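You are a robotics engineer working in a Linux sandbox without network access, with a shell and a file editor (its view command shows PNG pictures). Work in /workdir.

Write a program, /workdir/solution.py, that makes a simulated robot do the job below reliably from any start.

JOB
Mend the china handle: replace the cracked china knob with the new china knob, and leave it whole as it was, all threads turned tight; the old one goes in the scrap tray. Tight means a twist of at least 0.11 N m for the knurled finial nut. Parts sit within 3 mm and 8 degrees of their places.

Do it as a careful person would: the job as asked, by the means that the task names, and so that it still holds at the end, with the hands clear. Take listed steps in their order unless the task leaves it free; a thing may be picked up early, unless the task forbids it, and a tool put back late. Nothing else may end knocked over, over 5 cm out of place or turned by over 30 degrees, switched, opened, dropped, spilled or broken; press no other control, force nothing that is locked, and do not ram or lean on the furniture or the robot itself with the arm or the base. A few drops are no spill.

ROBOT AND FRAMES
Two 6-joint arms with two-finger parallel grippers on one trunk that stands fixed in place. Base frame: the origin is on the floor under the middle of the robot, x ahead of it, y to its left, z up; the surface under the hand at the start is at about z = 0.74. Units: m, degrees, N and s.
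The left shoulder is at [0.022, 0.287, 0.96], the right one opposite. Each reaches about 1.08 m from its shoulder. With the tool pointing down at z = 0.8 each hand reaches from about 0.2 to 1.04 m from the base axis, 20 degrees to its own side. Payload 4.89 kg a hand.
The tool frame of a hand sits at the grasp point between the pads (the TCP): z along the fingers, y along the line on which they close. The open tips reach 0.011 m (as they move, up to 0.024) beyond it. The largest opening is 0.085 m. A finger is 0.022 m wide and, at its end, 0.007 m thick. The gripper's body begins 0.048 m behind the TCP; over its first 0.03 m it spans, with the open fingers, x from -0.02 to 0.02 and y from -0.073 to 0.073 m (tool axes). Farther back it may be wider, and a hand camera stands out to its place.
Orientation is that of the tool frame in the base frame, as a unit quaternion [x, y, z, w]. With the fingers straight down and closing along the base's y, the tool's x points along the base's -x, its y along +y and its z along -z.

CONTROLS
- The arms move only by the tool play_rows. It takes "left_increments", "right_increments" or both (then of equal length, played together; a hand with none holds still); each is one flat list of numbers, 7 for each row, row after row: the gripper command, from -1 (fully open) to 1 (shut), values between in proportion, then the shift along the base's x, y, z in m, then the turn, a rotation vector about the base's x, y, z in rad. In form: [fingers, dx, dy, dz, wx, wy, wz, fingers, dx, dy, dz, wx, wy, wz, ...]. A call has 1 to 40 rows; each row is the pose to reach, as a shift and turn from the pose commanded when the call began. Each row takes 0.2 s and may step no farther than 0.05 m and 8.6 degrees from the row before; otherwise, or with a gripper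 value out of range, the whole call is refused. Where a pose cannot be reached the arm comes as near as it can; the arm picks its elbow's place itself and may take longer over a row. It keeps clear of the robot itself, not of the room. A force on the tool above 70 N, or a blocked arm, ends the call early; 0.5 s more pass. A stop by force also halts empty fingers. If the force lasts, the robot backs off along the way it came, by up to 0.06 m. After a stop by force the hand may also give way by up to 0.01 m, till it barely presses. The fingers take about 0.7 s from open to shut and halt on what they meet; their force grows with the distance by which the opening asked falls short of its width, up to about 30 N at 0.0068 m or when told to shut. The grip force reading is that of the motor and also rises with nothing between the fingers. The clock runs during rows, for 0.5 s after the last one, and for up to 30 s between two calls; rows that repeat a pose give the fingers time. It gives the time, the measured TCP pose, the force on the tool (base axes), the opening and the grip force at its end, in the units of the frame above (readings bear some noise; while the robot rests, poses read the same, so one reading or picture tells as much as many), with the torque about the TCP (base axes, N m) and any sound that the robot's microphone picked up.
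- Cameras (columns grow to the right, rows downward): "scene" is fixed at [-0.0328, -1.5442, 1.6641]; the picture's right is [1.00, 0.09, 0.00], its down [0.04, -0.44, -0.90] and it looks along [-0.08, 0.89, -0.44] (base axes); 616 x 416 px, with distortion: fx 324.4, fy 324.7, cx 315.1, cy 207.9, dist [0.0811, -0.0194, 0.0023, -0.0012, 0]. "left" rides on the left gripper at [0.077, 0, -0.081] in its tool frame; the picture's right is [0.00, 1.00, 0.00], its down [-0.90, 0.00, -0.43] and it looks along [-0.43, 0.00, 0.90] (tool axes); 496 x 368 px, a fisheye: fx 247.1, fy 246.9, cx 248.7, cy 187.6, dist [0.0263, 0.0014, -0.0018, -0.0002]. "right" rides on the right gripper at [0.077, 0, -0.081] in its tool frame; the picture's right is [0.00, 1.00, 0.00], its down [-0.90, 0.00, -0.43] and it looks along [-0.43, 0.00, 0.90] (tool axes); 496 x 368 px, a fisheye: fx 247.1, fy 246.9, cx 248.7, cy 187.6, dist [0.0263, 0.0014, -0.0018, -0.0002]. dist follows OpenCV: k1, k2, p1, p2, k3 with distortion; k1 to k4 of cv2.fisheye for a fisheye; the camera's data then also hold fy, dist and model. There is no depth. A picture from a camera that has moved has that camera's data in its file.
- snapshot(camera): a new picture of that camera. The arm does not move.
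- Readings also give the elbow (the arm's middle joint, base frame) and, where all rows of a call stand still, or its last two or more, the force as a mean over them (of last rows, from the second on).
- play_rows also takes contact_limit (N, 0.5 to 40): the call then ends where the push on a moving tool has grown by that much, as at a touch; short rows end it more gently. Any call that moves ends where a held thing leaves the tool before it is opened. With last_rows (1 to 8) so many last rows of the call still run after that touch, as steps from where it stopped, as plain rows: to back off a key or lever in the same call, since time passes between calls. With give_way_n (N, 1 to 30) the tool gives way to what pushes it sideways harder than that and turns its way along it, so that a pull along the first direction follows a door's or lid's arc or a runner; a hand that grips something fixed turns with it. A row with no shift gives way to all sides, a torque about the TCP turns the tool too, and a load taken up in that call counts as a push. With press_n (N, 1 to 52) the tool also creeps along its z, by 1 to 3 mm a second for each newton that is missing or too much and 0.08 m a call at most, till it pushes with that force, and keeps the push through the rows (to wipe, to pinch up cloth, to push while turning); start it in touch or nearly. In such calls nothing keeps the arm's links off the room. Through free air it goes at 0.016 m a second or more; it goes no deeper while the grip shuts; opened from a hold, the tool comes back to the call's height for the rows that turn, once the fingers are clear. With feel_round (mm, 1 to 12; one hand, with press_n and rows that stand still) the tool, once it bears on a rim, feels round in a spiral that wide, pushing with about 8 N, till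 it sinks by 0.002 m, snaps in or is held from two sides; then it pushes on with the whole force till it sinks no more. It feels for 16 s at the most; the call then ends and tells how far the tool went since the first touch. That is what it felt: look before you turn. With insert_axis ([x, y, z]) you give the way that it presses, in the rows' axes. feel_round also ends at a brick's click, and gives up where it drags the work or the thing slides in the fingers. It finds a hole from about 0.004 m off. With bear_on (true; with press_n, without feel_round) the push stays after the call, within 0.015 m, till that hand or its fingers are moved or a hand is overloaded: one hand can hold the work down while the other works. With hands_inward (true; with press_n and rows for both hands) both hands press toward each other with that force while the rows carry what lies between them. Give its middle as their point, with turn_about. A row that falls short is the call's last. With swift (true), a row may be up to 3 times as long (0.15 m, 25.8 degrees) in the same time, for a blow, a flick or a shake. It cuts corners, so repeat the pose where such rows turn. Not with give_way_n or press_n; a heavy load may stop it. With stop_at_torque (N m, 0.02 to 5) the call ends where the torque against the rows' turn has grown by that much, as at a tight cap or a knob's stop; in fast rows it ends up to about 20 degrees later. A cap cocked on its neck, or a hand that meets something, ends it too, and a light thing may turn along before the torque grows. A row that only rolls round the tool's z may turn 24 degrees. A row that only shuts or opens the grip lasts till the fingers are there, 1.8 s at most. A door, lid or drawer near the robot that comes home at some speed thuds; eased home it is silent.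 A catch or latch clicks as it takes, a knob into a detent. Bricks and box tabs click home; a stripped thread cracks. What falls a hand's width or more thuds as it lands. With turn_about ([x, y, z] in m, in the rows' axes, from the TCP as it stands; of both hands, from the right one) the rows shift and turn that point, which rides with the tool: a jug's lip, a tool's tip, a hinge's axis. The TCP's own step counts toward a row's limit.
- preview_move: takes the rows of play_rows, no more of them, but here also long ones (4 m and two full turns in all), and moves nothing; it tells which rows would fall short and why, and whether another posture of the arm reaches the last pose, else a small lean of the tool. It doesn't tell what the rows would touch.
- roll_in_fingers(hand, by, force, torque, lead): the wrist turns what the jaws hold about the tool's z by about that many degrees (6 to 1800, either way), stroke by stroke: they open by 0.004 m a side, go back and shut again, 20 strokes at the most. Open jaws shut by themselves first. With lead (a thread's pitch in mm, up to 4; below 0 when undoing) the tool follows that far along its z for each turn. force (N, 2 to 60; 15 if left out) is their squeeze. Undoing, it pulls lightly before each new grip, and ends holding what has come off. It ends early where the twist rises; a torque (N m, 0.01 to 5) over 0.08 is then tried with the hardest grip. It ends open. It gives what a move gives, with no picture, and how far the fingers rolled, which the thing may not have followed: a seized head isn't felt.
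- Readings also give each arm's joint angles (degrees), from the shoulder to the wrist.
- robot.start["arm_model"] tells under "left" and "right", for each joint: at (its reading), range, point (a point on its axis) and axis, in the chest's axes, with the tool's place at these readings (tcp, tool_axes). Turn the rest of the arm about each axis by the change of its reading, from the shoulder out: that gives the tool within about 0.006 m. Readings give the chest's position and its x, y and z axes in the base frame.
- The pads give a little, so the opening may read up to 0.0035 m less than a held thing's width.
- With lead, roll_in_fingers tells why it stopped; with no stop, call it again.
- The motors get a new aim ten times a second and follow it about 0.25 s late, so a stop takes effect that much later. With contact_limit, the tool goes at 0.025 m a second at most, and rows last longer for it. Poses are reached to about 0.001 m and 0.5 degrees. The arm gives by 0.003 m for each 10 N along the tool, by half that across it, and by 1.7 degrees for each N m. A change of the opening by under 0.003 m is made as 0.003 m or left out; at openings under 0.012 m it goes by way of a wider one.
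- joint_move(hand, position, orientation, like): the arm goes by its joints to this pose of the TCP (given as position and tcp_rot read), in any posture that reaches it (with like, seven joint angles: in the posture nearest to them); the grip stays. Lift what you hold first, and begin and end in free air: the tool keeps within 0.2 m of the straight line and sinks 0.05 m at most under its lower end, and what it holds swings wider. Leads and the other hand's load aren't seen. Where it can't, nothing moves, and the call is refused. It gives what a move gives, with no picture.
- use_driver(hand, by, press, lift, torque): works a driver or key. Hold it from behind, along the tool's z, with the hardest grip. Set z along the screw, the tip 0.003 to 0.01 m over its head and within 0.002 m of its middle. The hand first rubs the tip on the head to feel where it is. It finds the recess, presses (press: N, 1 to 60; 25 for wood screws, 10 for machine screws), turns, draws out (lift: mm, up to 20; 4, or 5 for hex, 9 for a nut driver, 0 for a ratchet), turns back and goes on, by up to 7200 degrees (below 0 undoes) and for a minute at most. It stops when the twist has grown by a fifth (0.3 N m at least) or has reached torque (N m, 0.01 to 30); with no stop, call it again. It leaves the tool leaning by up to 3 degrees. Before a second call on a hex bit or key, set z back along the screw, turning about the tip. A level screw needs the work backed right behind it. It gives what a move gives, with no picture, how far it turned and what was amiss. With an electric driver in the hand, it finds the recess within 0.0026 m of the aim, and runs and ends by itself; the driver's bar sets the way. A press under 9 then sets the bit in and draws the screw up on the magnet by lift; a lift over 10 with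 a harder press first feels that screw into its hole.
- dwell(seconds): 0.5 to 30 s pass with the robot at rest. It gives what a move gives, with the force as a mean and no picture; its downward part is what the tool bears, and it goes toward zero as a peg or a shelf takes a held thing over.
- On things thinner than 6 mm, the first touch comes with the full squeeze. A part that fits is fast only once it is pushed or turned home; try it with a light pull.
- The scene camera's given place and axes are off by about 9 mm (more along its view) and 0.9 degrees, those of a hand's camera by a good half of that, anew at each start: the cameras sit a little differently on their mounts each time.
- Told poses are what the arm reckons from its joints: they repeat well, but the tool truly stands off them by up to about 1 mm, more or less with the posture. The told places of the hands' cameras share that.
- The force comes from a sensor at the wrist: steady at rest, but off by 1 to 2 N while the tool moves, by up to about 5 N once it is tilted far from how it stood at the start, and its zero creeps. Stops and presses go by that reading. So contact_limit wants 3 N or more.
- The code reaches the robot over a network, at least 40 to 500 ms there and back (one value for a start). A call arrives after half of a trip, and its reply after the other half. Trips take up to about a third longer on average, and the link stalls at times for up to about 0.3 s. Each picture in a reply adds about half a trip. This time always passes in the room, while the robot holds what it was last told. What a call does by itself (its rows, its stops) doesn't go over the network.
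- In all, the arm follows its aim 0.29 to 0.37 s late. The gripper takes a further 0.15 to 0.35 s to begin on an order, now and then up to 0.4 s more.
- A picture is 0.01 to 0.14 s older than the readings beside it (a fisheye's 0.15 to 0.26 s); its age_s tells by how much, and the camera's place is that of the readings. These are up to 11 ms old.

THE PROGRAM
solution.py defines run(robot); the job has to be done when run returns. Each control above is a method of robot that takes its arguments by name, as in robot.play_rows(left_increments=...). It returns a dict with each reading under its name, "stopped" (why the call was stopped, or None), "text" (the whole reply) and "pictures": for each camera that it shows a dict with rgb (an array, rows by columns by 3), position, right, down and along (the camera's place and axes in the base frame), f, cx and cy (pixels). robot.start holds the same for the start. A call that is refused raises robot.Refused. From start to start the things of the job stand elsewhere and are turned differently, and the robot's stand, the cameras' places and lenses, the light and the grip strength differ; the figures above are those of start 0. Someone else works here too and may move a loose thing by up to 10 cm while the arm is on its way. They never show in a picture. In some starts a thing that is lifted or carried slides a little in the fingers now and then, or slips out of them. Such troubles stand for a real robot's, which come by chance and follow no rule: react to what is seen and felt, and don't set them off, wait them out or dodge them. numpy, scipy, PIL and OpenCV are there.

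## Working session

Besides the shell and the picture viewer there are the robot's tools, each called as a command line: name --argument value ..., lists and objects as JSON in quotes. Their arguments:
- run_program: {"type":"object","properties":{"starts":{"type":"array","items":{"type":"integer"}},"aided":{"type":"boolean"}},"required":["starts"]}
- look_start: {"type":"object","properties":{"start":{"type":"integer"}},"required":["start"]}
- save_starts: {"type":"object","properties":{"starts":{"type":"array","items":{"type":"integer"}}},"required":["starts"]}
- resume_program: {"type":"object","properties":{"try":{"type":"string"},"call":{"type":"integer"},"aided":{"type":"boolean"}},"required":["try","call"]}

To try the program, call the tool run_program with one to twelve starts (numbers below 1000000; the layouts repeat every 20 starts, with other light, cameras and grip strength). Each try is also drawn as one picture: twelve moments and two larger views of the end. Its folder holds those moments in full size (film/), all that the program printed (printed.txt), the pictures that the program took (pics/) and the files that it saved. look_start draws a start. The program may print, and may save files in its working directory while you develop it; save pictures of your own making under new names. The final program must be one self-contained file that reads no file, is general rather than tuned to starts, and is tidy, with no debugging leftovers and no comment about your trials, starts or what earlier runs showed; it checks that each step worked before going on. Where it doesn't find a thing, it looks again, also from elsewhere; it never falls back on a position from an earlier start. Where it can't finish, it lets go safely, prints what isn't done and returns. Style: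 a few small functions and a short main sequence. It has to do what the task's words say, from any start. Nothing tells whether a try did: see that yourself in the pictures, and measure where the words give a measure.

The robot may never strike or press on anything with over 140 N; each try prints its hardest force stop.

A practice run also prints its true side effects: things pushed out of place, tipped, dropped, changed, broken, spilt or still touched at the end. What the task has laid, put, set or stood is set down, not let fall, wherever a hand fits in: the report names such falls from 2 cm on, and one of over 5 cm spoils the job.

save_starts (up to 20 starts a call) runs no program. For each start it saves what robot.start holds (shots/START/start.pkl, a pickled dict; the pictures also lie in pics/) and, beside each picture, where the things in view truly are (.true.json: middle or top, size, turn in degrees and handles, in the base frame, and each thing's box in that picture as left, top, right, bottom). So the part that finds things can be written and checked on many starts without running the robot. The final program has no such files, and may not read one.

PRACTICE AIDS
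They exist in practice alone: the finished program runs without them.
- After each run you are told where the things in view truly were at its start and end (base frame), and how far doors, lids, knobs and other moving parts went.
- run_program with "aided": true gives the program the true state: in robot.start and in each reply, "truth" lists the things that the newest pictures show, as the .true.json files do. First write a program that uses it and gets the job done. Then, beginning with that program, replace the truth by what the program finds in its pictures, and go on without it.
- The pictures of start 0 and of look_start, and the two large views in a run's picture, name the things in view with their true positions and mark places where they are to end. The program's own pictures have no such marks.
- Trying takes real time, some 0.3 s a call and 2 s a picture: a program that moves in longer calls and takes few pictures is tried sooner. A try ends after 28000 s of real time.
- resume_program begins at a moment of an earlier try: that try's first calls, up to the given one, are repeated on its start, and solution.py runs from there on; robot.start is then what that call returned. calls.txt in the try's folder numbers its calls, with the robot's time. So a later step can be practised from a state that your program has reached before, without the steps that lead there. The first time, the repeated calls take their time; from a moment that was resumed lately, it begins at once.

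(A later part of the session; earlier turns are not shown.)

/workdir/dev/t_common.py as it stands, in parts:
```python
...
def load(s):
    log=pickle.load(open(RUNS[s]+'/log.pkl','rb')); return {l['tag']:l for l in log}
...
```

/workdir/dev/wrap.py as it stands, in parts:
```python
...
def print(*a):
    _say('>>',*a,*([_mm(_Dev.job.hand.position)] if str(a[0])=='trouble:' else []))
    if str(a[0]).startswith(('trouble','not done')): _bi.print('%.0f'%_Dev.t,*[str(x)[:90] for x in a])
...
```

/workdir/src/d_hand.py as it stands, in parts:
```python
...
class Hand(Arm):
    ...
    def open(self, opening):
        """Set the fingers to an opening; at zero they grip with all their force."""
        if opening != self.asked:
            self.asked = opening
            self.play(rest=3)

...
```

```bash
cd /workdir && cat src/e_job.py
```

```text
# ---------------------------------------------------------------- looking

class Finder:
    """Moves the camera about to find things and keeps the bench's record up to date."""

    def __init__(self, hand):
        self.hand, self.bench = hand, None

    @property
    def safe(self):
        """A height at which the hand and its load pass over the drawer."""
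        return (self.bench.front.top[2] if self.bench else TABLE + FRONT_HEIGHT) + 0.11

    def look_from(self, position, yaw=0, lean=0):
        self.hand.travel(self.hand.within_reach(position, orientation(yaw, lean)), yaw, lean, self.safe)
        return self.hand.look()

    def find_drawer(self):
        for x, y in ((0.6, 0.05), (0.6, -0.25), (0.55, 0.3), (0.78, 0.0), (0.42, 0.0)):
            view = self.look_from(np.array([x, y, TABLE + 0.4]))
            front, misfit = find_patch(view, "green", 0.03, TABLE + FRONT_HEIGHT, FRONT_HALF)
            if misfit < 0.3:
                view = self.look_from(front.at(-0.04, 0.02, 0.24))
                front, misfit = find_patch(view, "green", 0.03, front.top[2], FRONT_HALF)
                board, board_misfit = find_patch(view, "brass", 0.28, TABLE + BOARD_HEIGHT, BOARD_HALF)
                if misfit < 0.15 and board_misfit < 0.25:
                    self.bench = Bench(front, board)
                    return view
        raise Trouble("the drawer is nowhere to be seen")

    def find_cracked_knob(self, survey):
        """Tell the two handles apart, and learn from views all round how the camera sits on its mount."""
        bench, side, parts = self.bench, self.hand.outward, [OLD_KNOB, COLLAR, NUT]
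        views = [self.look_from(bench.front.at(0, 0, 0.13))]
        self.fit_handles([survey, *views], parts, 0.003)
        wears = [wear(views[0], seated(OLD_KNOB, stud)) for stud in (bench.stud, bench.other_stud)]
        if wears[1] > wears[0]:
            bench.stud, bench.other_stud = bench.other_stud, bench.stud
        views += [self.look_from(bench.stud + 0.11 * UP, yaw) for yaw in side * np.array([85, 0, -85, -160])]
        views.append(self.look_from(bench.stud + 0.11 * UP, 0, -30))
        self.fit_handles([survey, *views], parts, 0.003)
        views.append(self.touch_front())
        if self.fit_handles(views, parts, 0.0002) < SEEN:
            raise Trouble("the handles do not show clearly")
        bench.poses = dict(handle(bench.stud, parts)[1:])

    def touch_front(self):
        hand, front = self.hand, self.bench.front
        hand.open(0)
        hand.travel(front.at(0, 0, fingertip(0) + 0.015), front.yaw - 90, 0, self.safe)
        view = hand.look()
        if not hand.feel(front.top[2] + fingertip(0) - 0.012):
            raise Trouble("the drawer's front was not felt")
        self.bench.shift((hand.position[2] - fingertip(0) - front.top[2]) * UP)
        hand.move(at_height(hand.position, self.safe))
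        return view

    def fit_handles(self, views, parts, height_spread):
        bench = self.bench

        def studs(numbers):
            return bench.stud + numbers[:3], bench.other_stud + numbers[:3] + [*numbers[3:5], 0]

        def model(numbers):
            stud, other = studs(numbers)
            return handle(stud, parts) + handle(other, [NEW_KNOB, COLLAR, NUT]), self.hand.mount + numbers[5:]

        spread = np.array([0.01, 0.01, height_spread, 0.002, 0.002] + [0.005] * 3 + [0.01] * 3)
        numbers, score = align(views, model, spread, (16, 12, 10, 8, 6, 4, 3, 2, 2))
        bench.shift(numbers[:3])
        bench.other_stud[:2] += numbers[3:5]
        self.hand.mount = self.hand.mount + numbers[5:]
        return score

    def check_stud(self, parts):
        """Measure the stud's place anew, and tell whether the last of the parts sits home on it."""
        bench = self.bench
        self.hand.open(0.06)
        views = [self.look_from(bench.stud + 0.095 * UP, yaw) for yaw in (85, 0, -85)]
        numbers, score = align(views, lambda numbers: (handle(bench.stud + [*numbers, 0], parts), None),
                               np.full(2, 0.004), (10, 8, 6, 4, 3, 2, 2))
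        if score > SEEN / 2:
            bench.shift(np.array([*numbers, 0]))
        *others, (part, home) = handle(bench.stud, parts)
        pose = fit_pose(views, part, home, others, shift=(0.001, 0.001, 0.003), turn=0.01)
        return pose.score > SEEN and np.linalg.norm(pose.middle - home.middle) < 0.0022

    def knob_has_risen(self, by):
        """Tell whether the knob has come up with the collar that the hand has just lifted."""
        view, stud = self.hand.look(), self.bench.stud
        collar = [(COLLAR, seated(COLLAR, stud + by * UP))]
        stayed, risen = (fit_pose([view], OLD_KNOB, seated(OLD_KNOB, stud + rise * UP), collar,
                                  shift=(0.0005,) * 3, turn=0.01, reaches=(3, 2, 2)).score for rise in (0, by))
        return risen > stayed

    def lookouts(self):
        front, back = self.bench.front, -150 * self.hand.outward
        return [(front.at(along, across, 0.2), front.yaw - 90 + yaw) for along, across, yaw in (
            (-0.14, 0, 0), (-0.05, 0.02, back), (0.12, 0, 0), (0.1, 0.02, back), (-0.3, 0.05, 0), (-0.1, -0.14, 0),
            (0.14, -0.14, 0), (-0.12, 0, 90), (0.12, 0, -90))]

    def find_tray(self):
        bench = self.bench
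        last = [(at_height(bench.tray.top + 0.05 * heading(0), self.safe + 0.03), 0)] if bench.tray else []
        for position, yaw in last + self.lookouts():
            view = self.look_from(position, yaw)
            tray, misfit = find_patch(view, "red", 0.05, bench.board.top[2] + TRAY_HEIGHT, TRAY_HALF)
            if misfit < 0.1:
                bench.tray = tray
                return
        raise Trouble("the scrap tray is nowhere to be seen")

    def close_views(self, part, spot):
        """Look at a spot from two sides, as near as there is room."""
        blocks, stands = self.bench.blocks(part), []
        for yaw, height in product(self.hand.yaws_at(spot, 30), (0.065, 0.1, 0.14, 0.2)):
            position, rotation = spot + height * UP, orientation(yaw)
            hidden = self.bench.hidden(part, spot, position + rotation.apply(CAMERA))
            crowding = self.bench.crowding(self.hand.points(position, rotation, 0.06) - 0.01 * UP, blocks)
            stands.append((20 * height + 8 * hidden + crowding + abs(yaw) / 600, yaw, position))
        first = min(stands, key=lambda stand: stand[0])
        second = min((stand for stand in stands if 90 <= abs(stand[1] - first[1]) <= 270), key=lambda stand: stand[0])
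        self.hand.open(0.06)
        return [self.look_from(position, yaw) for _, yaw, position in (second, first)]

    def find(self, part):
        """Look for a loose part: round where it was last, then from all over the bench."""
        bench, last = self.bench, self.bench.poses.pop(part, None)
        self.hand.open(0.06)
        if last and self.inspect(part, last.middle):
            return
        near = [(at_height(last.middle, self.safe + 0.03), 0)] if last else []
        tried = []
        for least, (position, yaw) in product((PLAIN, FAINT), near + self.lookouts()):
            view = self.look_from(position, yaw)
            spots = bench.sightings([view], part, bench.bodies(), view.eye, 0.35, least)
            for spot in [spot for spot in spots if all(apart(spot, other) > 0.015 for other in tried)][:2]:
                if self.inspect(part, spot):
                    return
                tried.append(spot)
        raise Trouble(f"the {part.name} is nowhere to be seen")

    def locate(self, part):
        """A part's pose, looked for anew unless it is known."""
        if part not in self.bench.poses or not self.bench.poses[part].score:
            self.find(part)
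        return self.bench.poses[part]

    def inspect(self, part, spot):
        """Tell whether the part lies at about this spot, and record its pose if so."""
        bench = self.bench
        views, others = self.close_views(part, spot), bench.bodies(part)
        for _ in range(2):
            starts = [spot, *bench.sightings(views, part, others, spot, 0.04)[:2]]
            pose = max((best_pose(views, part, start, others) for start in starts), key=lambda pose: pose.score)
            if pose.score < SEEN:
                break
            if not self.is_fellow(views, part, pose, others):
                bench.poses[part] = bench.settle(part, pose)
                return True
            others.append((part, pose))
        return False

    def is_fellow(self, views, part, pose, others):
        """Tell whether what was taken for the part is the other part of the same material."""
        if part.stuff == "china":
            return (np.mean([wear(view, pose) for view in views]) > WORN) != (part is OLD_KNOB)
        fellow = NUT if part is COLLAR else COLLAR
        return not self.bench.on_stud(pose.middle) and best_pose(views, fellow, pose.middle, others).score > pose.score


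# ---------------------------------------------------------------- handling

class Job:
    def __init__(self, robot):
        self.robot, self.hands = robot, [Hand(robot, "right"), Hand(robot, "left")]
        self.finder = Finder(self.hands[0])
        self.load = None        # (part, its pose in the tool's frame) while one is carried
        self.tried = []         # the grips chosen in this step so far

    @property
    def hand(self):
        return self.finder.hand

    @property
    def bench(self):
        return self.finder.bench

    def choose_hand(self):
        """Work with the hand that is nearer to the drawer and the tray."""
        self.hands[1].stand_aside()
        self.finder.find_drawer()
        self.finder.find_tray()
        places = np.array([self.bench.front.top, self.bench.tray.top])
        nearer = min(self.hands, key=lambda hand: apart(places, hand.base).max())
        if nearer is not self.hand:
            self.hand.stand_aside()
            self.finder = Finder(nearer)

    def survey(self):
        self.hand.open(0.06)
        self.hand.mount = np.zeros(6)
        self.finder.find_cracked_knob(self.finder.find_drawer())
        self.finder.find_tray()

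    def choose(self, grips):
        """The best grip within reach. A second try prefers another place or side."""
        def cost(grip):
            return grip.cost + sum(1 + 2 * (abs(old.yaw - grip.yaw) < 40)
                                   for old in self.tried if apart(old.position, grip.position) < 0.012)

        for grip in sorted(grips, key=cost)[:20]:
            if grip.cost < 100 and self.hand.can_reach(grip.position, grip.yaw, grip.lean):
                self.tried.append(grip)
                return grip
        raise Trouble("there is no room for the hand")

    def reach(self, part):
        """Bring the open fingers round a part, after a last look from just above it."""
        hand, bench, pose = self.hand, self.bench, self.finder.locate(part)
        grip = self.choose(grips_on(hand, bench, part, pose))
        hand.open(grip.opening)
        hand.travel(grip.position + 0.045 * UP, grip.yaw, grip.lean, self.finder.safe)
        view = hand.look()
        seen = fit_pose([view], part, pose, bench.bodies(part), shift=(0.003, 0.003, 0.0002), turn=0.01)
        pose.score = 0.0
        if seen.score > SEEN and apart(seen.middle, pose.middle) < 0.005:
            grip.position = grip.position + seen.middle - pose.middle
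        elif bench.hidden(part, pose.middle, view.eye) < 0.3:
            raise Trouble(f"the {part.name} is not where it was")
        hand.move(grip.position + 0.03 * UP, orientation(grip.yaw, grip.lean))
        if hand.feel(grip.position[2], step=0.002):
            if hand.position[2] > grip.position[2] + 0.002:
                raise Trouble(f"the fingers met something above the {part.name}")
            hand.play(0.0007 * UP)
        return grip

    def pick_up(self, part):
        hand, bench = self.hand, self.bench
        grip = self.reach(part)
        on_stud = bench.on_stud(bench.poses[part].middle)
        hand.open(0)
        if part is NUT and on_stud:
            self.unscrew()
        if not hand.holds or (grip.straight and abs(hand.reading("opening") - part.width) > 0.003):
            raise Trouble(f"the fingers missed the {part.name}")
        self.load = part, grip.held
        self.lift(FIRST_LIFT)
        if part is COLLAR and on_stud and self.finder.knob_has_risen(FIRST_LIFT):
            hand.feel(grip.position[2])
            self.load = None
            raise Trouble("the knob clings to the collar")
        if on_stud:
            self.lift(STUD_HEIGHT - part.seat)
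        hand.move(at_height(hand.position, self.finder.safe))
        self.check_load()
        return grip

    def lift(self, by):
        if self.hand.feel(self.hand.position[2] + by, step=0.003, limit=10) and self.hand.holds:
            part, self.load = self.load[0], None
            raise Trouble(f"the {part.name} does not come free")
        self.check_load()

    def check_load(self):
        if not self.hand.holds:
            raise Trouble(f"the {self.load[0].name} slipped out of the fingers")

    def unscrew(self):
        for _ in range(4):
            if "come off" in self.hand.roll(-900):
                self.hand.open(0)
                return
        raise Trouble("the nut has not come off")

    def set_down(self, spots):
        """Lower the load until it stands on one of the spots, and let go."""
        hand, (part, held) = self.hand, self.load
        place = self.choose(releases(hand, self.bench, part, held, spots))
        hand.travel(place.position + 0.025 * UP, place.yaw, place.lean, self.finder.safe)
        self.check_load()
        lowest = place.position[2] - 0.012
        if hand.feel(lowest) and hand.position[2] > place.position[2] + 0.005:
            hand.feel(lowest)
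        axis = hand.rotation.apply(held.axis)
        exact = tilt_of(axis) < 5 and place.lean == 0 and abs(hand.position[2] - place.position[2]) < 0.005
        self.load = None
        self.bench.poses[part] = self.bench.below(part, hand.position + hand.rotation.apply(held.middle))
        self.bench.poses[part].score = float(exact)
        hand.open(max(place.opening, float(hand.reading("opening")) + 0.008))
        hand.move(at_height(hand.position, self.finder.safe))

    def spare_spots(self):
        return [self.bench.board.at(along, -BOARD_HALF[1] - 0.06) for along in (-0.16, -0.08, 0, 0.08)]

    def take(self, part):
        """Take a part upright and straight, standing it on the bench for a new grip where that is needed."""
        for _ in range(5):
            if self.pick_up(part).straight:
                return
            self.set_down(self.spare_spots())
        raise Trouble(f"the {part.name} will not stand upright")

    def park(self, part):
        """Stand a part on the drawer's front, unless it has already come to lie out of the way."""
        place = self.finder.locate(part).middle
        if self.bench.on_stud(place) or self.bench.tray.aside(place) == 0:
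            self.take(part)
            self.set_down([self.bench.front.at(0, across) for across in (-0.023, 0.023)])

    def in_tray(self):
        if OLD_KNOB in self.bench.poses and self.bench.on_stud(self.bench.poses[OLD_KNOB].middle):
            return False
        self.finder.find_tray()
        self.finder.find(OLD_KNOB)
        return self.bench.tray.aside(self.bench.poses[OLD_KNOB].middle) == 0

    def scrap(self):
        if not self.in_tray():
            self.pick_up(OLD_KNOB)
            self.finder.find_tray()
            self.set_down([self.bench.tray.top])
            if not self.in_tray():
                raise Trouble("the cracked knob is not in the tray")

    def thread(self):
        """Probe about the stud's end until the load's bore takes it. Gives the TCP's height at that end."""
        hand, (part, held) = self.hand, self.load
        centre = self.bench.stud + (STUD_HEIGHT + part.foot) * UP - orientation(0).apply(held.middle)
        hand.travel(centre + [0, 0.0045, 0.01], 0, 0, self.finder.safe)
        self.check_load()
        if not hand.feel(centre[2] - 0.005):
            raise Trouble("the stud's end was not felt")
        end = hand.position[2]
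        offsets = [radius * heading(a + turn) for radius, turn in ((0.0016, 0), (0.0028, 30))
                   for a in (0, 180, 60, 240, 120, 300)]
        for offset in (np.zeros(3), *offsets):
            hand.move(at_height(hand.position, end + 0.003))
            hand.move(at_height(centre + offset, end + 0.003), orientation(0))
            hand.feel(end - 0.005)
            if hand.position[2] < end - 0.6 * STUD_LEAD:
                return end
        raise Trouble(f"the {part.name} does not go onto the stud")

    def fit(self, parts):
        """Slide the last of the parts down the stud, onto the ones before it."""
        hand, part = self.hand, parts[-1]
        self.take(part)
        home = self.thread() - STUD_HEIGHT + part.seat
        if not hand.feel(home + 0.004, step=0.002, limit=8):
            hand.feel(home - 0.004)
        if hand.position[2] > home + 0.003:
            raise Trouble(f"the {part.name} sticks on the stud")
        self.load = None
        self.bench.poses[part] = self.bench.below(part, self.bench.stud)
        hand.open(part.width + 0.012)
        hand.move(at_height(hand.position, self.finder.safe))
        if not self.finder.check_stud(parts):
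            raise Trouble(f"the {part.name} does not sit home")
        self.bench.poses[part] = seated(part, self.bench.stud)

    def screw_on(self):
        hand = self.hand
        self.take(NUT)
        self.thread()
        self.load = None
        self.bench.poses[NUT] = self.bench.below(NUT, self.bench.stud)
        hand.roll(720)
        self.bench.poses[NUT].middle[2] -= 2 * PITCH_MM / 1000
        self.bench.poses[NUT].score = 1.0
        self.reach(NUT)
        if not any("torque asked" in hand.roll(900, torque=1.4 * TIGHT) for _ in range(3)):
            raise Trouble("the nut turns without drawing up")
        hand.move(at_height(hand.position, self.finder.safe))
        if not self.finder.check_stud([NEW_KNOB, COLLAR, NUT]):
            raise Trouble("the nut does not sit home")

    def tighten(self):
        """Turn the nut on in small steps until the wrist feels well over the twist that is asked for."""
        hand = self.hand
        self.bench.poses[NUT] = seated(NUT, self.bench.stud)
        self.reach(NUT)
        zero = np.mean([hand.twist() for _ in range(4)])
        hand.open(0)
        twists = [0.0, 0.0]
        while len(twists) < 18 and np.mean(twists[-2:]) < 1.35 * TIGHT:
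            twists.append(hand.twist(-4) - zero)
        hand.open(NUT.width + 0.012)
        hand.move(at_height(hand.position, self.finder.safe))
        if np.mean(sorted(twists)[-2:]) < 1.2 * TIGHT:
            raise Trouble("the nut does not take the twist")

    def let_go(self):
        """Leave the hand empty and clear of the work."""
        hand = self.hand
        if self.load:
            hand.play(rest=10)
        if self.load and hand.holds:
            if hand.position[2] < self.finder.safe - 0.01 and hand.feel(self.finder.safe, step=0.003, limit=15):
                self.load = None
            else:
                self.set_down(self.spare_spots())
        elif self.load:
            self.bench.poses[self.load[0]] = self.bench.below(self.load[0], hand.position)
            self.load = None
        if hand.holds:
            hand.open(min(float(hand.reading("opening")) + 0.012, WIDE))
        hand.move(at_height(hand.position, max(hand.position[2], self.finder.safe)))

    def attempt(self, step, tries=8):
        self.tried = []
        for _ in range(tries):
            try:
                self.let_go()
                step()
                return True
            except (Trouble, self.robot.Refused) as trouble:
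                print("trouble:", trouble)
        return False


def run(robot):
    job = Job(robot)
    steps = [("find the drawer", job.choose_hand),
             ("find the cracked knob", job.survey),
             ("find the new knob", lambda: job.finder.find(NEW_KNOB)),
             ("take off the nut", lambda: job.park(NUT)),
             ("take off the collar", lambda: job.park(COLLAR)),
             ("lay the cracked knob in the scrap tray", job.scrap),
             ("fit the new knob", lambda: job.fit([NEW_KNOB])),
             ("fit the collar", lambda: job.fit([NEW_KNOB, COLLAR])),
             ("screw the nut on", job.screw_on),
             ("turn the nut tight", job.tighten),
             ("see that the cracked knob still lies in the tray", job.scrap)]
    while steps and job.attempt(steps[0][1]):
        print("done:", steps.pop(0)[0])
    job.attempt(job.let_go, tries=3)
    for name, _ in steps:
        print("not done:", name)
```

```bash
cd /workdir && cat dev/seg.sh dev/wrap.py dev/sc_drop.py; ls runs | tail -20; dev/seg.sh 030_start46 430 640 200 | head -120
```

```text
#!/bin/bash
# seg.sh RUN t0 t1 : condensed log
awk -v a=$2 -v b=$3 '$1>=a && $1<=b' /workdir/runs/$1/out.txt | grep -v "feel to.*False\|fellow False\|best.*score 0.[0-3]\|twist" | awk '{k=$2 $3 substr($0,index($0,"score"),10); if (k!=last) print; last=k}' | sed 's/true tilt/tt/; s/ moved.*//' | cut -c1-${4:-135}


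# ---- development wrapper (not part of the final program)
import pickle as _pk, traceback as _tb, functools as _ft, builtins as _bi
_NAMES={'nut':'knurled finial nut','collar':'brass collar','cracked knob':'cracked china knob','new knob':'china knob'}
class _Dev: out=None; truth={}; t=0; n=0; log=[]; job=None; trail=[]
def _say(*a): _bi.print('%6.1f #%d'%(_Dev.t,_Dev.n),*a,file=_Dev.out,flush=True)
def print(*a):
    _say('>>',*a,*([_mm(_Dev.job.hand.position)] if str(a[0])=='trouble:' else []))
    if str(a[0]).startswith(('trouble','not done')): _bi.print('%.0f'%_Dev.t,*[str(x)[:90] for x in a])
class _Proxy:
    def __init__(s,r): s._r=r; s.start=r.start; s.Refused=r.Refused
    def __getattr__(s,k):
        f=getattr(s._r,k)
        def g(**kw):
            r=f(**kw); _Dev.n+=1; _Dev.t=r.get('time_s',_Dev.t)
            for t in r.get('truth',[]):
                if 'centre' in t: _Dev.truth[t['name']]=t
            if k=='preview_move' and 'short' in r['text']: _say(r['text'][:200])
            if k=='roll_in_fingers': _say('roll',kw['by'],r.get('fingers rolled'),r['stopped'],r[kw['hand']+'_position'],r[kw['hand']+'_opening'])
            return r
        return g
def _mm(v): return np.round(np.array(v)*1000,1).tolist()
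def _err(part,pose):
    t=_Dev.truth.get(_NAMES.get(part.name))
    s='%s at %s tilt %.0f head %.0f score %.2f'%(part.name,_mm(pose.middle),tilt_of(pose.axis),np.degrees(np.arctan2(pose.axis[1],pose.axis[0])),pose.score)
    if t:
        c=pose.place(np.array([0,0,{'nut':.002,'collar':0}.get(part.name,-.004)])); s+=' ERR %s true tilt %s'%(_mm(c-t['centre']),t['tilt'])
    return s
def _hook(owner,name,after):
    f=owner[name] if isinstance(owner,dict) else getattr(owner,name)
    def g(*a,**k):
        r=f(*a,**k); after(r,*a,**k); return r
    if isinstance(owner,dict): owner[name]=g
    else: setattr(owner,name,g)
_views={}
def _looked(v,h):
    _Dev.log.append(dict(pic=v.picture,fingers=v.fingers,cast=h.cast,mount=h.mount,truth=dict(_Dev.truth),t=_Dev.t,n=_Dev.n,bench=_pk.dumps(_state()))); v.index=len(_Dev.log)-1
def _state():
    b=_Dev.job.bench if _Dev.job else None
    if b is None: return None
    return dict(front=vars(b.front),board=vars(b.board),tray=b.tray and vars(b.tray),stud=b.stud,other=b.other_stud,poses={p.name:vars(q) for p,q in b.poses.items()})
_hook(Hand,'look',_looked)
_hook(Job,'__init__',lambda r,j,rb:setattr(_Dev,'job',j))
_depth=[0]
_bp=best_pose
def best_pose(views,part,*a):
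    _depth[0]+=1; r=_bp(views,part,*a); _depth[0]-=1; _say('best',[v.index for v in views],_err(part,r)); return r
_hook(globals(),'fit_pose',lambda r,views,part,g,*a,**k: _depth[0] or _say('fit',[v.index for v in views],_err(part,r),'moved',_mm(r.middle-g.middle)))
_hook(Finder,'fit_handles',lambda r,f,*a:_say('handles %.2f'%r,_mm(f.bench.stud),_mm(f.bench.other_stud),'mount',_mm(f.hand.mount),'drawer',_Dev.truth.get('painted drawer',{}).get('centre')))
_hook(Finder,'check_stud',lambda r,f,*a:_say('check_stud',r,_mm(f.bench.stud),'drawer',_Dev.truth.get('painted drawer',{}).get('centre')))
_hook(Finder,'find_tray',lambda r,f:_say('tray',_mm(f.bench.tray.top),_Dev.truth.get('scrap tray',{}).get('centre')))
_hook(Finder,'is_fellow',lambda r,f,v,part,p,o:_say('fellow',r,'wear %.2f'%np.mean([wear(w,p) for w in v])))
_hook(Job,'choose',lambda g,*a:_say('choose',_mm(g.position),'yaw',g.yaw,'lean',g.lean,'open %.3f cost %.2f'%(g.opening,g.cost)))
_hook(Hand,'feel',lambda r,h,z,**k:(r or k.get('step')!=.005) and _say('feel to %.1f'%(z*1000),r,_mm(h.position),'open',h.reading('opening'),h.reading('gripper_force'),'F',h.reading('ft_force').tolist()))
_hook(Hand,'twist',lambda r,h,*a:_say('twist',a,r))
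_mv=Hand.move
def _move(h,p,R=None):
    p0=h.position; t0=_Dev.t
    try: _mv(h,p,R)
    finally:
        if np.linalg.norm(p-h.position)>0.002: _say('short',_mm(p0),'->',_mm(p),'err',_mm(h.position-p),'dt %.1f'%(_Dev.t-t0),h.reading('joint angles').tolist(),h.reading('ft_force').tolist(),h.reply['text'][-150:] if 'short' in h.reply['text'] else '')
Hand.move=_move
_run=run
def run(robot):
    _Dev.out=open('out.txt','w')
    try: (globals().get('scenario') or _run)(_Proxy(robot))
    except Exception: _say(_tb.format_exc()); _bi.print(_tb.format_exc()[-300:])
    _pk.dump(_Dev.log,open('log.pkl','wb'))


def scenario(robot):
    import random
    job=Job(robot)
    for f in (job.choose_hand,job.survey,lambda:job.finder.find(NEW_KNOB),lambda:job.park(NUT),lambda:job.park(COLLAR),job.scrap):
        if not job.attempt(f): return
    rnd=random.Random(int(abs(robot.start['left_position'][0])*1e4)+int(job.bench.stud[0]*1e5))
    parts=[NUT,COLLAR,NEW_KNOB,OLD_KNOB]; rnd.shuffle(parts)
    def home(part):
        if part is OLD_KNOB: job.scrap()
        elif part is NEW_KNOB: job.take(part); job.set_down(job.spare_spots())
        else: job.take(part); job.set_down([job.bench.front.at(0,a) for a in(-.023,.023)])
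    for part in parts:
        if not job.attempt(lambda:job.pick_up(part)): _bi.print('FAILED pick',part.name); break
        b=job.bench; h=job.hand
        ends=[b.stud,b.front.at(0,rnd.choice([-.023,.023]))] if part.stuff=='brass' else [b.stud,b.tray.top if part is OLD_KNOB else h.position]
        s=rnd.random(); p=at_height(ends[0]*s+ends[1]*(1-s)+[rnd.gauss(0,.012),rnd.gauss(0,.012),0],job.finder.safe)
        try:
            h.travel(p,0,rnd.choice([0,5,10,20]),job.finder.safe)
            h.open(min(part.width+.02,WIDE)); h.open(0)
        except Trouble as e: _bi.print('real',e)
        t0=_Dev.t
        job.let_go()
        r=job.hand.look(); t=_Dev.truth.get(_NAMES[part.name])
        ok=job.attempt(lambda:home(part))
        _bi.print(part.name,'from',np.round(p[:2],2),'OK' if ok else 'FAILED','%.0f s'%(_Dev.t-t0))
        _say('=====',part.name,ok)
        if not ok: break
    job.attempt(job.let_go)
028_start29
028_start33
028_start35
028_start36
028_start37
028_start39
028_start40
029_start39
030_start39
030_start41
030_start42
030_start43
030_start44
030_start45
030_start46
030_start47
030_start48
030_start49
030_start50
030_start51
 436.3 #115 feel to 774.7 True [780.3, -149.7, 786.3] open 0.0383 20.7 F [0.0, -0.1, 1.8]
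 442.4 #119 tray [781.3, -149.1, 770.6] [0.78, -0.15, 0.76]
 470.6 #129 best [22, 23] cracked knob at [780.1, -149.7, 769.3] tilt 0 head -162 score 0.82 ERR [0.1, 0.3, -0.7] tt 0
 475.1 #131 choose [689.6, -116.6, 782.8] yaw 0 lean 0 open 0.053 cost 0.36
 488.4 #136 fit [24] new knob at [689.3, -116.7, 766.2] tilt 1 head -152 score 0.76 ERR [0.3, 0.3, 0.2] tt 0
 568.1 #171 best [29, 30] new knob at [775.5, -84.5, 766.2] tilt 51 head -19 score 0.84 ERR [0.6, -0.5, -0.3] tt 50
 568.1 #172 choose [779.7, -85.3, 782.9] yaw -10 lean 15 open 0.053 cost 5.60
 588.1 #178 fit [31] new knob at [775.2, -84.6, 766.9] tilt 51 head -19 score 0.85 ERR [0.3, -0.6, 0.4] tt 50
 605.2 #184 choose [546.1, -107.4, 771.7] yaw 0 lean -35 open 0.051 cost 0.01
 620.7 #188 feel to 759.7 True [546.0, -107.5, 791.2] open 0.04 20.9 F [0.7, 1.4, 1.6]
 622.2 #189 feel to 759.7 True [545.9, -107.5, 791.2] open 0.04 21.0 F [1.1, 1.1, 2.2]
```

```bash
cd /workdir && ls runs/030_start46 runs/030_start46/film; cat runs/030_start46/printed.txt | head -40; sed -n 125,192p runs/030_start46/calls.txt | cut -c1-220
```

```text
runs/030_start46:
calls.txt
film
film.png
log.pkl
out.txt
pics
printed.txt
solution.py

runs/030_start46/film:
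00_0s.png
01_57s.png
02_113s.png
03_428s.png
04_666s.png
05_1039s.png
06_1504s.png
07_1859s.png
08_2288s.png
09_2964s.png
10_3649s.png
11_4448s.png
680 trouble: the fingers met something above the new knob
734 trouble: the fingers met something above the new knob
new knob from [0.72 0.02] OK 319 s
991 trouble: the fingers met something above the nut
nut from [0.73 0.08] OK 215 s
collar from [0.7  0.06] OK 75 s
1195 trouble: the cracked knob is not where it was
1428 trouble: the hand met something on its way down
1488 trouble: the fingers met something above the cracked knob
1780 trouble: the hand met something on its way down
2304 trouble: the cracked knob is nowhere to be seen
2722 trouble: the hand met something on its way down
3147 trouble: the hand met something on its way down
3711 trouble: the cracked knob is nowhere to be seen
4152 trouble: the hand met something on its way down
4288 trouble: the hand met something on its way down
4445 trouble: the hand met something on its way down
cracked knob from [0.71 0.01] FAILED 2886 s
125 459.0 s play_rows
126 462.7 s play_rows
127 469.1 s play_rows
128 470.6 s play_rows
129 470.9 s snapshot
130 475.1 s play_rows
131 476.1 s preview_move
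132 478.2 s play_rows
133 480.0 s play_rows
134 486.9 s play_rows
135 488.4 s play_rows
136 488.6 s snapshot
137 490.2 s play_rows
138 494.6 s play_rows
139 496.6 s play_rows
140 498.9 s play_rows
141 501.2 s play_rows
142 503.3 s play_rows
143 505.6 s play_rows
144 507.8 s play_rows
145 510.9 s play_rows
146 512.4 s play_rows
147 512.6 s snapshot
148 514.2 s play_rows
149 516.7 s play_rows
150 520.5 s play_rows
151 523.0 s play_rows
152 524.5 s play_rows
153 524.8 s snapshot
154 526.4 s play_rows
155 530.1 s play_rows
156 532.5 s play_rows
157 534.0 s play_rows
158 534.2 s snapshot
159 538.0 s play_rows
160 539.5 s play_rows
161 539.7 s snapshot
162 542.9 s play_rows
163 549.5 s play_rows
164 551.0 s play_rows
165 551.2 s snapshot
166 553.4 s play_rows
167 557.3 s play_rows
168 559.9 s play_rows
169 566.6 s play_rows
170 568.1 s play_rows
171 568.3 s snapshot
172 571.8 s preview_move
173 573.7 s play_rows
174 575.8 s play_rows
175 579.7 s play_rows
176 586.6 s play_rows
177 588.1 s play_rows
178 588.3 s snapshot
179 589.9 s play_rows
180 594.2 s play_rows
181 600.6 s play_rows
182 602.9 s play_rows
183 605.2 s play_rows
184 605.8 s preview_move
185 608.5 s play_rows
186 616.5 s play_rows
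187 618.0 s play_rows
188 620.7 s play_rows
189 622.2 s play_rows
190 624.2 s play_rows
191 626.5 s play_rows
192 628.6 s play_rows
```

```bash
cd /workdir && cat dev/lg.py; python3 - <<'E'
import pickle
L=pickle.load(open('runs/030_start46/log.pkl','rb'))
for i,e in enumerate(L[18:40],18):
    t=e['truth']
    print(i,round(e['t']),e['n'],{k[:10]:(v['centre'],v.get('tilt')) for k,v in t.items() if k in('scrap tray','china knob','cracked china knob')})
E
```

```text
from t_common import *
def logof(run): return pickle.load(open('/workdir/runs/%s/log.pkl'%run,'rb'))
def lview(l):
    v=S.View(l['pic'],l['cast'],l['fingers']); v.remount(l['mount']); return v
PARTS={p.name:p for p in (S.NUT,S.COLLAR,S.OLD_KNOB,S.NEW_KNOB)}
def lbench(l):
    d=pickle.loads(l['bench']); b=S.Bench(S.Block(**d['front']),S.Block(**d['board'])); b.tray=d['tray'] and S.Block(**d['tray']); b.stud=d['stud']; b.other_stud=d['other']
    b.poses={PARTS[k]:S.Pose(**v) for k,v in d['poses'].items()}; return b
if __name__=='__main__':
    L=logof(sys.argv[1]); idx=[int(a) for a in sys.argv[2:]]
    sheet([L[i]['pic']['rgb'] for i in idx],min(3,len(idx)))
18 358 83 {'china knob': ([0.689, -0.117, 0.762], 0), 'cracked ch': ([0.71, 0.03, 0.87], 0), 'scrap tray': ([0.78, -0.15, 0.76], 0)}
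19 398 101 {'china knob': ([0.689, -0.117, 0.762], 0), 'cracked ch': ([0.71, 0.03, 0.87], 0), 'scrap tray': ([0.78, -0.15, 0.76], 0)}
20 417 109 {'china knob': ([0.689, -0.117, 0.762], 0), 'cracked ch': ([0.828, -0.148, 0.974], 0), 'scrap tray': ([0.78, -0.15, 0.76], 0)}
21 442 119 {'china knob': ([0.689, -0.117, 0.762], 0), 'cracked ch': ([0.78, -0.15, 0.766], 0), 'scrap tray': ([0.78, -0.15, 0.76], 0)}
22 457 124 {'china knob': ([0.689, -0.117, 0.762], 0), 'cracked ch': ([0.78, -0.15, 0.766], 0), 'scrap tray': ([0.78, -0.15, 0.76], 0)}
23 471 129 {'china knob': ([0.689, -0.117, 0.762], 0), 'cracked ch': ([0.78, -0.15, 0.766], 0), 'scrap tray': ([0.78, -0.15, 0.76], 0)}
24 488 136 {'china knob': ([0.689, -0.117, 0.762], 0), 'cracked ch': ([0.78, -0.15, 0.766], 0), 'scrap tray': ([0.78, -0.15, 0.76], 0)}
25 512 147 {'china knob': ([0.772, -0.083, 0.764], 50), 'cracked ch': ([0.779, -0.151, 0.766], 0), 'scrap tray': ([0.781, -0.154, 0.76], 0)}
26 524 153 {'china knob': ([0.772, -0.083, 0.764], 50), 'cracked ch': ([0.779, -0.151, 0.766], 0), 'scrap tray': ([0.781, -0.154, 0.76], 0)}
27 534 158 {'china knob': ([0.772, -0.083, 0.764], 50), 'cracked ch': ([0.779, -0.151, 0.766], 0), 'scrap tray': ([0.781, -0.154, 0.76], 0)}
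28 540 161 {'china knob': ([0.772, -0.083, 0.764], 50), 'cracked ch': ([0.779, -0.151, 0.766], 0), 'scrap tray': ([0.781, -0.154, 0.76], 0)}
29 551 165 {'china knob': ([0.772, -0.083, 0.764], 50), 'cracked ch': ([0.779, -0.151, 0.766], 0), 'scrap tray': ([0.781, -0.154, 0.76], 0)}
30 568 171 {'china knob': ([0.772, -0.083, 0.764], 50), 'cracked ch': ([0.779, -0.151, 0.766], 0), 'scrap tray': ([0.781, -0.154, 0.76], 0)}
31 588 178 {'china knob': ([0.772, -0.083, 0.764], 50), 'cracked ch': ([0.779, -0.151, 0.766], 0), 'scrap tray': ([0.781, -0.154, 0.76], 0)}
32 641 196 {'china knob': ([0.556, -0.106, 0.753], 0), 'cracked ch': ([0.563, -0.174, 0.76], 7), 'scrap tray': ([0.585, -0.176, 0.756], 7)}
33 656 201 {'china knob': ([0.556, -0.106, 0.753], 0), 'cracked ch': ([0.563, -0.174, 0.76], 7), 'scrap tray': ([0.585, -0.176, 0.756], 7)}
34 675 208 {'china knob': ([0.556, -0.106, 0.753], 0), 'cracked ch': ([0.563, -0.174, 0.76], 7), 'scrap tray': ([0.585, -0.176, 0.756], 7)}
35 695 216 {'china knob': ([0.556, -0.106, 0.753], 0), 'cracked ch': ([0.563, -0.174, 0.76], 7), 'scrap tray': ([0.584, -0.176, 0.756], 7)}
36 710 221 {'china knob': ([0.556, -0.106, 0.753], 0), 'cracked ch': ([0.563, -0.174, 0.76], 7), 'scrap tray': ([0.584, -0.176, 0.756], 7)}
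37 728 228 {'china knob': ([0.556, -0.106, 0.753], 0), 'cracked ch': ([0.563, -0.174, 0.76], 7), 'scrap tray': ([0.584, -0.176, 0.756], 7)}
38 753 237 {'china knob': ([0.556, -0.106, 0.753], 0), 'cracked ch': ([0.563, -0.174, 0.76], 7), 'scrap tray': ([0.585, -0.176, 0.756], 7)}
39 768 242 {'china knob': ([0.556, -0.106, 0.753], 0), 'cracked ch': ([0.563, -0.174, 0.76], 7), 'scrap tray': ([0.585, -0.176, 0.756], 7)}
```

```bash
cd /workdir/dev && python3 lg.py 030_start46 30 31 32
```

```text
(no output)
```

View /workdir/dev/m.png

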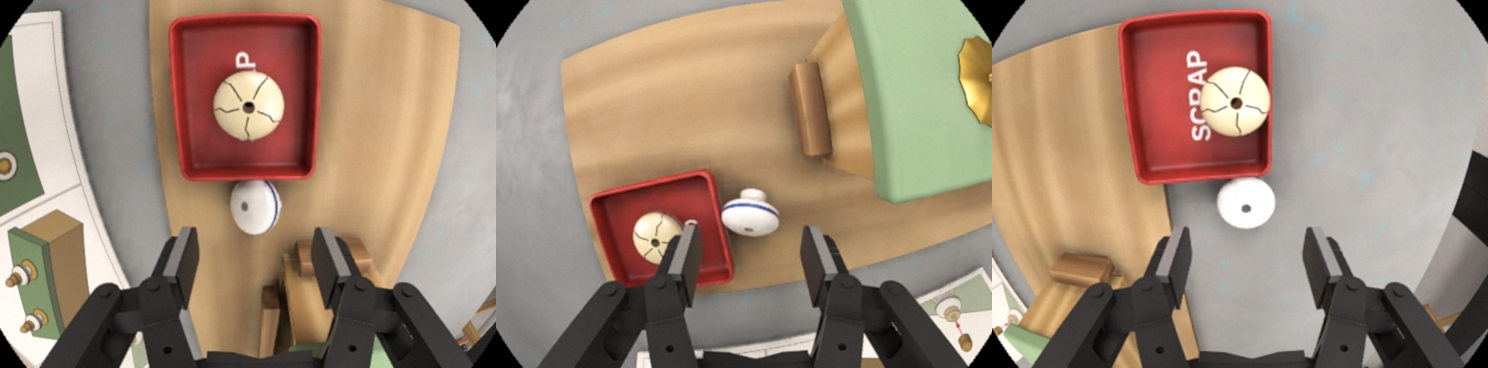

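```bash
cd /workdir && cat runs/030_start47/printed.txt | head -20; grep -n "short\|choose\|trouble" runs/030_start47/out.txt | tail -22 | cut -c1-260
```

```text
347 trouble: the knob clings to the collar
594 trouble: the fingers met something above the nut
594 trouble: the hand did not get to its place
595 trouble: the hand did not get to its place
596 trouble: the hand did not get to its place
597 trouble: the hand did not get to its place
598 trouble: the hand did not get to its place
599 trouble: the hand did not get to its place
600 trouble: the hand did not get to its place
nut from [0.68 0.18] FAILED 78 s
601 trouble: the hand did not get to its place
602 trouble: the hand did not get to its place
602 trouble: the hand did not get to its place
603 trouble: the hand did not get to its place
604 trouble: the hand did not get to its place
73: 595.3 #209 short [810.8, 90.9, 818.7] -> [810.8, 90.9, 963.4] err [-2.3, 0.4, -120.7] dt 0.9 [12.7, 78.0, 0.0, 4.0, 59.1, 84.6, 12.2] [-0.7, 0.4, -0.4] out the tool's z of: [180.0, -160.0]
76: 595.3 #209 >> trouble: the hand did not get to its place [808.5, 91.3, 842.7]
77: 596.2 #210 short [808.5, 91.3, 842.7] -> [808.5, 91.3, 963.4] err [-1.7, 0.5, -101.4] dt 0.9 [12.7, 77.9, 0.0, 1.2, 56.6, 84.6, 12.2] [-1.0, 0.7, -0.5] out the tool's z of: [180.0, -160.0]
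80: 596.2 #210 >> trouble: the hand did not get to its place [806.8, 91.8, 862.0]
81: 597.1 #211 short [806.8, 91.8, 862.0] -> [806.8, 91.8, 963.4] err [-1.4, 1.3, -89.1] dt 0.9 [12.6, 76.9, 0.0, 1.4, 56.0, 84.6, 12.2] [-1.1, 1.1, -1.5] out the tool's z of: [180.0, -160.0]
84: 597.1 #211 >> trouble: the hand did not get to its place [805.4, 93.1, 874.3]
85: 598.0 #212 short [805.4, 93.1, 874.3] -> [805.4, 93.1, 963.4] err [-1.4, -0.3, -78.5] dt 0.9 [12.6, 76.3, 0.0, 1.2, 55.4, 84.6, 12.2] [-0.5, 0.5, -0.9] out the tool's z of: [180.0, -160.0]
88: 598.0 #212 >> trouble: the hand did not get to its place [804.0, 92.8, 884.9]
89: 598.9 #213 short [804.0, 92.8, 884.9] -> [804.0, 92.8, 963.4] err [-1.4, 0.4, -66.9] dt 0.9 [12.6, 75.5, 0.0, 1.2, 54.8, 84.5, 12.2] [-0.3, 1.0, -0.5] out the tool's z of: [180.0, -160.0]
92: 598.9 #213 >> trouble: the hand did not get to its place [802.6, 93.2, 896.5]
93: 599.8 #214 short [802.6, 93.2, 896.5] -> [802.6, 93.2, 963.4] err [-1.3, 0.9, -57.0] dt 0.9 [12.5, 74.6, 0.0, 1.5, 54.4, 84.5, 12.1] [-0.9, 0.1, -0.1] out the tool's z of: [180.0, -160.0]
96: 599.8 #214 >> trouble: the hand did not get to its place [801.3, 94.1, 906.4]
98: 600.6 #215 short [801.3, 94.1, 906.4] -> [801.3, 94.1, 963.4] err [-1.3, 0.6, -47.3] dt 0.8 [12.5, 74.0, 0.0, 1.2, 53.8, 84.5, 12.1] [-0.7, 0.7, 0.0] out the tool's z of: [180.0, -160.0]
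101: 600.6 #215 >> trouble: the hand did not get to its place [800.0, 94.7, 916.1]
102: 601.5 #216 short [800.0, 94.7, 916.1] -> [800.0, 94.7, 963.4] err [-1.1, 0.7, -36.1] dt 0.9 [12.4, 73.2, 0.0, 1.2, 53.3, 84.1, 11.9] [-1.1, 1.0, -0.7] w a turn about the tool's z of: [180.0, -160.0]
105: 601.5 #216 >> trouble: the hand did not get to its place [798.9, 95.4, 927.3]
106: 602.4 #217 short [798.9, 95.4, 927.3] -> [798.9, 95.4, 963.4] err [-2.8, 0.3, -25.1] dt 0.9 [12.4, 72.3, 0.0, 1.4, 52.8, 84.1, 11.9] [-0.8, 0.3, -0.1] out the tool's z of: [180.0, -160.0]
109: 602.4 #217 >> trouble: the hand did not get to its place [796.1, 95.7, 938.3]
110: 603.3 #218 short [796.1, 95.7, 938.3] -> [796.1, 95.7, 963.4] err [-1.1, 0.5, -16.4] dt 0.9 [12.4, 71.8, 0.0, 1.3, 52.5, 84.1, 12.0] [-0.9, 0.5, -0.7] out the tool's z of: [180.0, -160.0]
113: 603.3 #218 >> trouble: the hand did not get to its place [795.0, 96.2, 947.0]
114: 604.2 #219 short [795.0, 96.2, 947.0] -> [795.0, 96.2, 963.4] err [-1.1, 1.0, -9.1] dt 0.9 [12.3, 71.3, 0.0, 1.2, 52.0, 84.1, 11.9] [-1.4, 0.5, -0.6] out the tool's z of: [180.0, -160.0]
117: 604.2 #219 >> trouble: the hand did not get to its place [793.9, 97.2, 954.3]
```

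```bash
cd /workdir && for s in 39 41 42 43 44 45 48 49 50 51; do echo "== $s"; cat runs/030_start$s/printed.txt | uniq -f1 -c | head -14; done
```

```text
== 39
      1 425 trouble: the knob clings to the collar
      1 new knob from [0.66 0.07] OK 218 s
      1 cracked knob from [ 0.69 -0.02] OK 588 s
      1 nut from [0.68 0.1 ] OK 77 s
      1 real stopped in row 14 (left hand): the held thing left the tool; the commanded pose is now the measured one
      1 collar from [0.66 0.09] OK 152 s
== 41
      1 363 trouble: the knob clings to the collar
      8 1253 trouble: the new knob is nowhere to be seen
      1 new knob from [0.69 0.12] FAILED 5058 s
== 42
      1 345 trouble: the knob clings to the collar
      1 cracked knob from [0.67 0.06] OK 105 s
      1 collar from [0.66 0.12] OK 74 s
      1 nut from [0.67 0.14] OK 234 s
      1 new knob from [0.65 0.06] OK 231 s
== 43
      1 collar from [0.55 0.23] OK 96 s
      2 1056 trouble: the nut will not stand upright
      1 nut from [0.57 0.18] OK 1139 s
      1 new knob from [0.51 0.07] OK 389 s
      1 2836 trouble: the cracked knob is nowhere to be seen
      1 3282 trouble: the cracked knob is not where it was
      1 cracked knob from [0.55 0.1 ] OK 1203 s
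== 44
      1 322 trouble: stopped in row 3 (right hand): the held thing left the tool; the commanded pose is now the
      1 cracked knob from [ 0.58 -0.08] OK 167 s
      8 887 trouble: there is no room for the hand
      1 collar from [0.56 0.03] FAILED 64 s
== 45
      1 new knob from [ 0.54 -0.02] OK 310 s
      1 collar from [0.61 0.09] OK 79 s
      1 1494 trouble: the nut will not stand upright
      1 nut from [0.61 0.08] OK 861 s
      1 cracked knob from [ 0.64 -0.01] OK 153 s
== 48
      1 576 trouble: stopped in row 31 (right hand): the held thing left the tool; the commanded pose is now th
      1 642 trouble: stopped in row 14 (right hand): the held thing left the tool; the commanded pose is now th
      1 nut from [0.69 0.06] OK 316 s
      1 cracked knob from [ 0.71 -0.09] OK 157 s
      1 new knob from [ 0.68 -0.  ] OK 189 s
      1 collar from [0.68 0.08] OK 74 s
== 49
      8 980 trouble: the nut is nowhere to be seen
      1 nut from [0.63 0.13] FAILED 3864 s
== 50
      1 359 trouble: the knob clings to the collar
      1 541 trouble: stopped in row 7 (right hand): the held thing left the tool; the commanded pose is now the
      1 cracked knob from [ 0.66 -0.01] OK 168 s
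      1 1040 trouble: the collar is not where it was
      1 collar from [0.63 0.13] OK 117 s
      1 new knob from [ 0.59 -0.09] OK 284 s
      1 1911 trouble: the nut will not stand upright
      1 nut from [0.6  0.08] OK 625 s
== 51
      1 new knob from [ 0.53 -0.05] OK 193 s
      1 1156 trouble: the nut will not stand upright
      1 nut from [0.55 0.03] OK 686 s
      1 cracked knob from [ 0.55 -0.01] OK 104 s
      1 collar from [0.59 0.08] OK 74 s
```

```bash
cd /workdir && grep -n -B3 "met something on its way" runs/030_start46/out.txt | cut -c1-200 | head -40; grep -m2 "handles" runs/030_start46/out.txt | tail -1
```

```text
142-1378.5 #499 best [77, 78] cracked knob at [683.7, 37.4, 856.5] tilt 50 head 0 score 0.20 ERR [119.6, 217.3, 93.9] true tilt 7
143-1411.2 #510 best [79, 80] cracked knob at [721.9, -81.2, 763.4] tilt 67 head -90 score 0.10 ERR [160.9, 102.5, 1.9] true tilt 7
144-1427.9 #515 feel to 829.2 True [715.5, 177.7, 872.8] open 0.0599 0.0 F [-0.5, -0.8, 3.6]
145:1427.9 #515 >> trouble: the hand met something on its way down [715.5, 177.7, 872.8]
--
169-1765.7 #659 best [114, 115] cracked knob at [591.1, -182.1, 765.7] tilt 42 head -159 score 0.25 ERR [-334.4, 113.9, 3.7] true tilt 90
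170-1765.7 #659 best [114, 115] cracked knob at [588.2, -175.5, 772.6] tilt 104 head -3 score 0.26 ERR [-343.7, 119.7, 14.6] true tilt 90
171-1779.7 #662 feel to 829.2 True [711.2, 189.6, 872.7] open 0.0599 0.8 F [0.7, -0.8, 2.6]
172:1779.7 #662 >> trouble: the hand met something on its way down [711.2, 189.6, 872.7]
--
211-2672.2 #1049 best [205, 206] cracked knob at [711.3, 57.8, 878.6] tilt 145 head -136 score 0.15 ERR [-215.1, 354.4, 122.9] true tilt 90
212-2695.2 #1061 best [208, 209] cracked knob at [670.2, 65.8, 865.1] tilt 109 head 180 score 0.16 ERR [-254.1, 360.8, 107.3] true tilt 90
213-2722.2 #1069 feel to 820.2 True [678.3, 222.4, 872.8] open 0.0599 0.1 F [-0.5, -0.6, 2.2]
214:2722.2 #1069 >> trouble: the hand met something on its way down [678.3, 222.4, 872.8]
--
230-3095.9 #1228 best [247, 248] cracked knob at [675.1, 244.8, 768.2] tilt 60 head 90 score 0.11 ERR [-253.0, 536.3, 7.2] true tilt 90
231-3120.5 #1240 best [250, 251] cracked knob at [669.1, 68.6, 867.0] tilt 77 head 1 score 0.17 ERR [-262.8, 363.5, 107.1] true tilt 90
232-3147.2 #1248 feel to 820.2 True [678.3, 222.8, 872.6] open 0.0599 0.6 F [-0.3, -0.3, 1.8]
233:3147.2 #1248 >> trouble: the hand met something on its way down [678.3, 222.8, 872.6]
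--
273-4124.5 #1660 short [662.5, 238.4, 829.0] -> [662.5, 238.4, 963.6] err [-1.8, -2.2, -0.4] dt 3.4 [38.8, 71.9, 0.0, 1.2, 73.2, 89.8, 129.0] [-0.8, 0.0, -0.7] 
274-4128.1 #1661 short [660.7, 236.2, 963.2] -> [571.4, 226.0, 1053.6] err [1.7, 1.8, 0.8] dt 3.6 [42.3, 50.7, 0.0, 29.5, 80.4, 90.1, 42.6] [-0.5, -0.5, -0.7] 
275-4151.5 #1669 feel to 829.2 True [674.7, 221.3, 873.0] open 0.0599 0.4 F [-0.1, -0.2, 1.3]
276:4151.5 #1669 >> trouble: the hand met something on its way down [674.7, 221.3, 873.0]
--
282-4275.0 #1726 best [367, 368] cracked knob at [591.2, -181.6, 765.3] tilt 43 head -159 score 0.24 ERR [-334.2, 114.4, 3.4] true tilt 90
283-4275.0 #1726 best [367, 368] cracked knob at [588.5, -173.8, 771.2] tilt 107 head -3 score 0.26 ERR [-343.3, 121.4, 13.4] true tilt 90
284-4287.7 #1729 feel to 829.2 True [709.8, 189.1, 872.8] open 0.0599 0.0 F [0.3, -0.7, 1.3]
285:4287.7 #1729 >> trouble: the hand met something on its way down [709.8, 189.1, 872.8]
--
290-4431.8 #1797 best [386, 387] cracked knob at [593.9, -185.0, 765.7] tilt 127 head -7 score 0.23 ERR [-337.3, 110.4, 9.0] true tilt 90
291-4431.8 #1797 best [386, 387] cracked knob at [574.8, -178.2, 773.5] tilt 45 head 140 score 0.28 ERR [-351.0, 115.0, 11.7] true tilt 90
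292-4444.6 #1800 feel to 829.2 True [704.1, 195.4, 872.8] open 0.0599 0.3 F [-0.4, -0.5, 1.2]
293:4444.6 #1800 >> trouble: the hand met something on its way down [704.1, 195.4, 872.8]
  46.5 #27 handles 0.76 [710.3, 30.2, 853.9] [709.8, 140.4, 853.9] mount [-3.7, -2.4, -3.3, -5.2, -0.4, -6.6] drawer [0.71, 0.085, 0.829]
```

```bash
cd /workdir && grep -n "=====" runs/030_start43/out.txt runs/030_start39/out.txt; dev/seg.sh 030_start43 2200 3330 150 | head -60
```

```text
runs/030_start43/out.txt:57: 566.5 #195 ===== collar True
runs/030_start43/out.txt:210:1738.0 #661 ===== nut True
runs/030_start43/out.txt:248:2160.4 #852 ===== new knob True
runs/030_start43/out.txt:342:3394.7 #1452 ===== cracked knob True
runs/030_start39/out.txt:80: 836.5 #293 ===== new knob True
runs/030_start39/out.txt:128:1457.7 #576 ===== cracked knob True
runs/030_start39/out.txt:143:1569.2 #627 ===== nut True
runs/030_start39/out.txt:168:1746.1 #704 ===== collar True
2622.9 #1085 best [167, 168] cracked knob at [503.6, -210.7, 746.9] tilt 47 head 25 score 0.42 ERR [1.9, -6.9, -10.8] tt 50
2836.2 #1186 >> trouble: the cracked knob is nowhere to be seen [537.1, 152.3, 933.6]
2840.8 #1189 tray [583.0, -25.0, 770.4] [0.582, -0.026, 0.76]
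3265.6 #1398 best [238, 239] cracked knob at [502.4, -209.9, 747.8] tilt 52 head 19 score 0.45 ERR [0.4, -5.9, -9.6] tt 50
3265.6 #1398 best [238, 239] cracked knob at [502.4, -210.9, 746.2] tilt 52 head 21 score 0.44 ERR [0.4, -7.1, -11.2] tt 50
3265.6 #1399 choose [502.4, -209.9, 764.4] yaw 20 lean 0 open 0.053 cost 1.21
3282.4 #1405 fit [240] cracked knob at [502.1, -208.1, 747.8] tilt 52 head 19 score 0.20 ERR [0.1, -4.1, -9.6] tt 50
3282.4 #1405 >> trouble: the cracked knob is not where it was [501.7, -210.3, 809.4]
3286.7 #1408 tray [582.7, -25.0, 770.4] [0.582, -0.026, 0.76]
3314.8 #1418 best [242, 243] cracked knob at [502.6, -205.3, 754.5] tilt 51 head 13 score 0.58 ERR [0.6, -1.0, -3.0] tt 50
3314.8 #1418 best [242, 243] cracked knob at [502.6, -204.2, 757.1] tilt 53 head 14 score 0.79 ERR [0.5, 0.1, -0.3] tt 50
3314.8 #1419 choose [513.3, -201.3, 769.7] yaw 15 lean 42 open 0.053 cost 0.75
```

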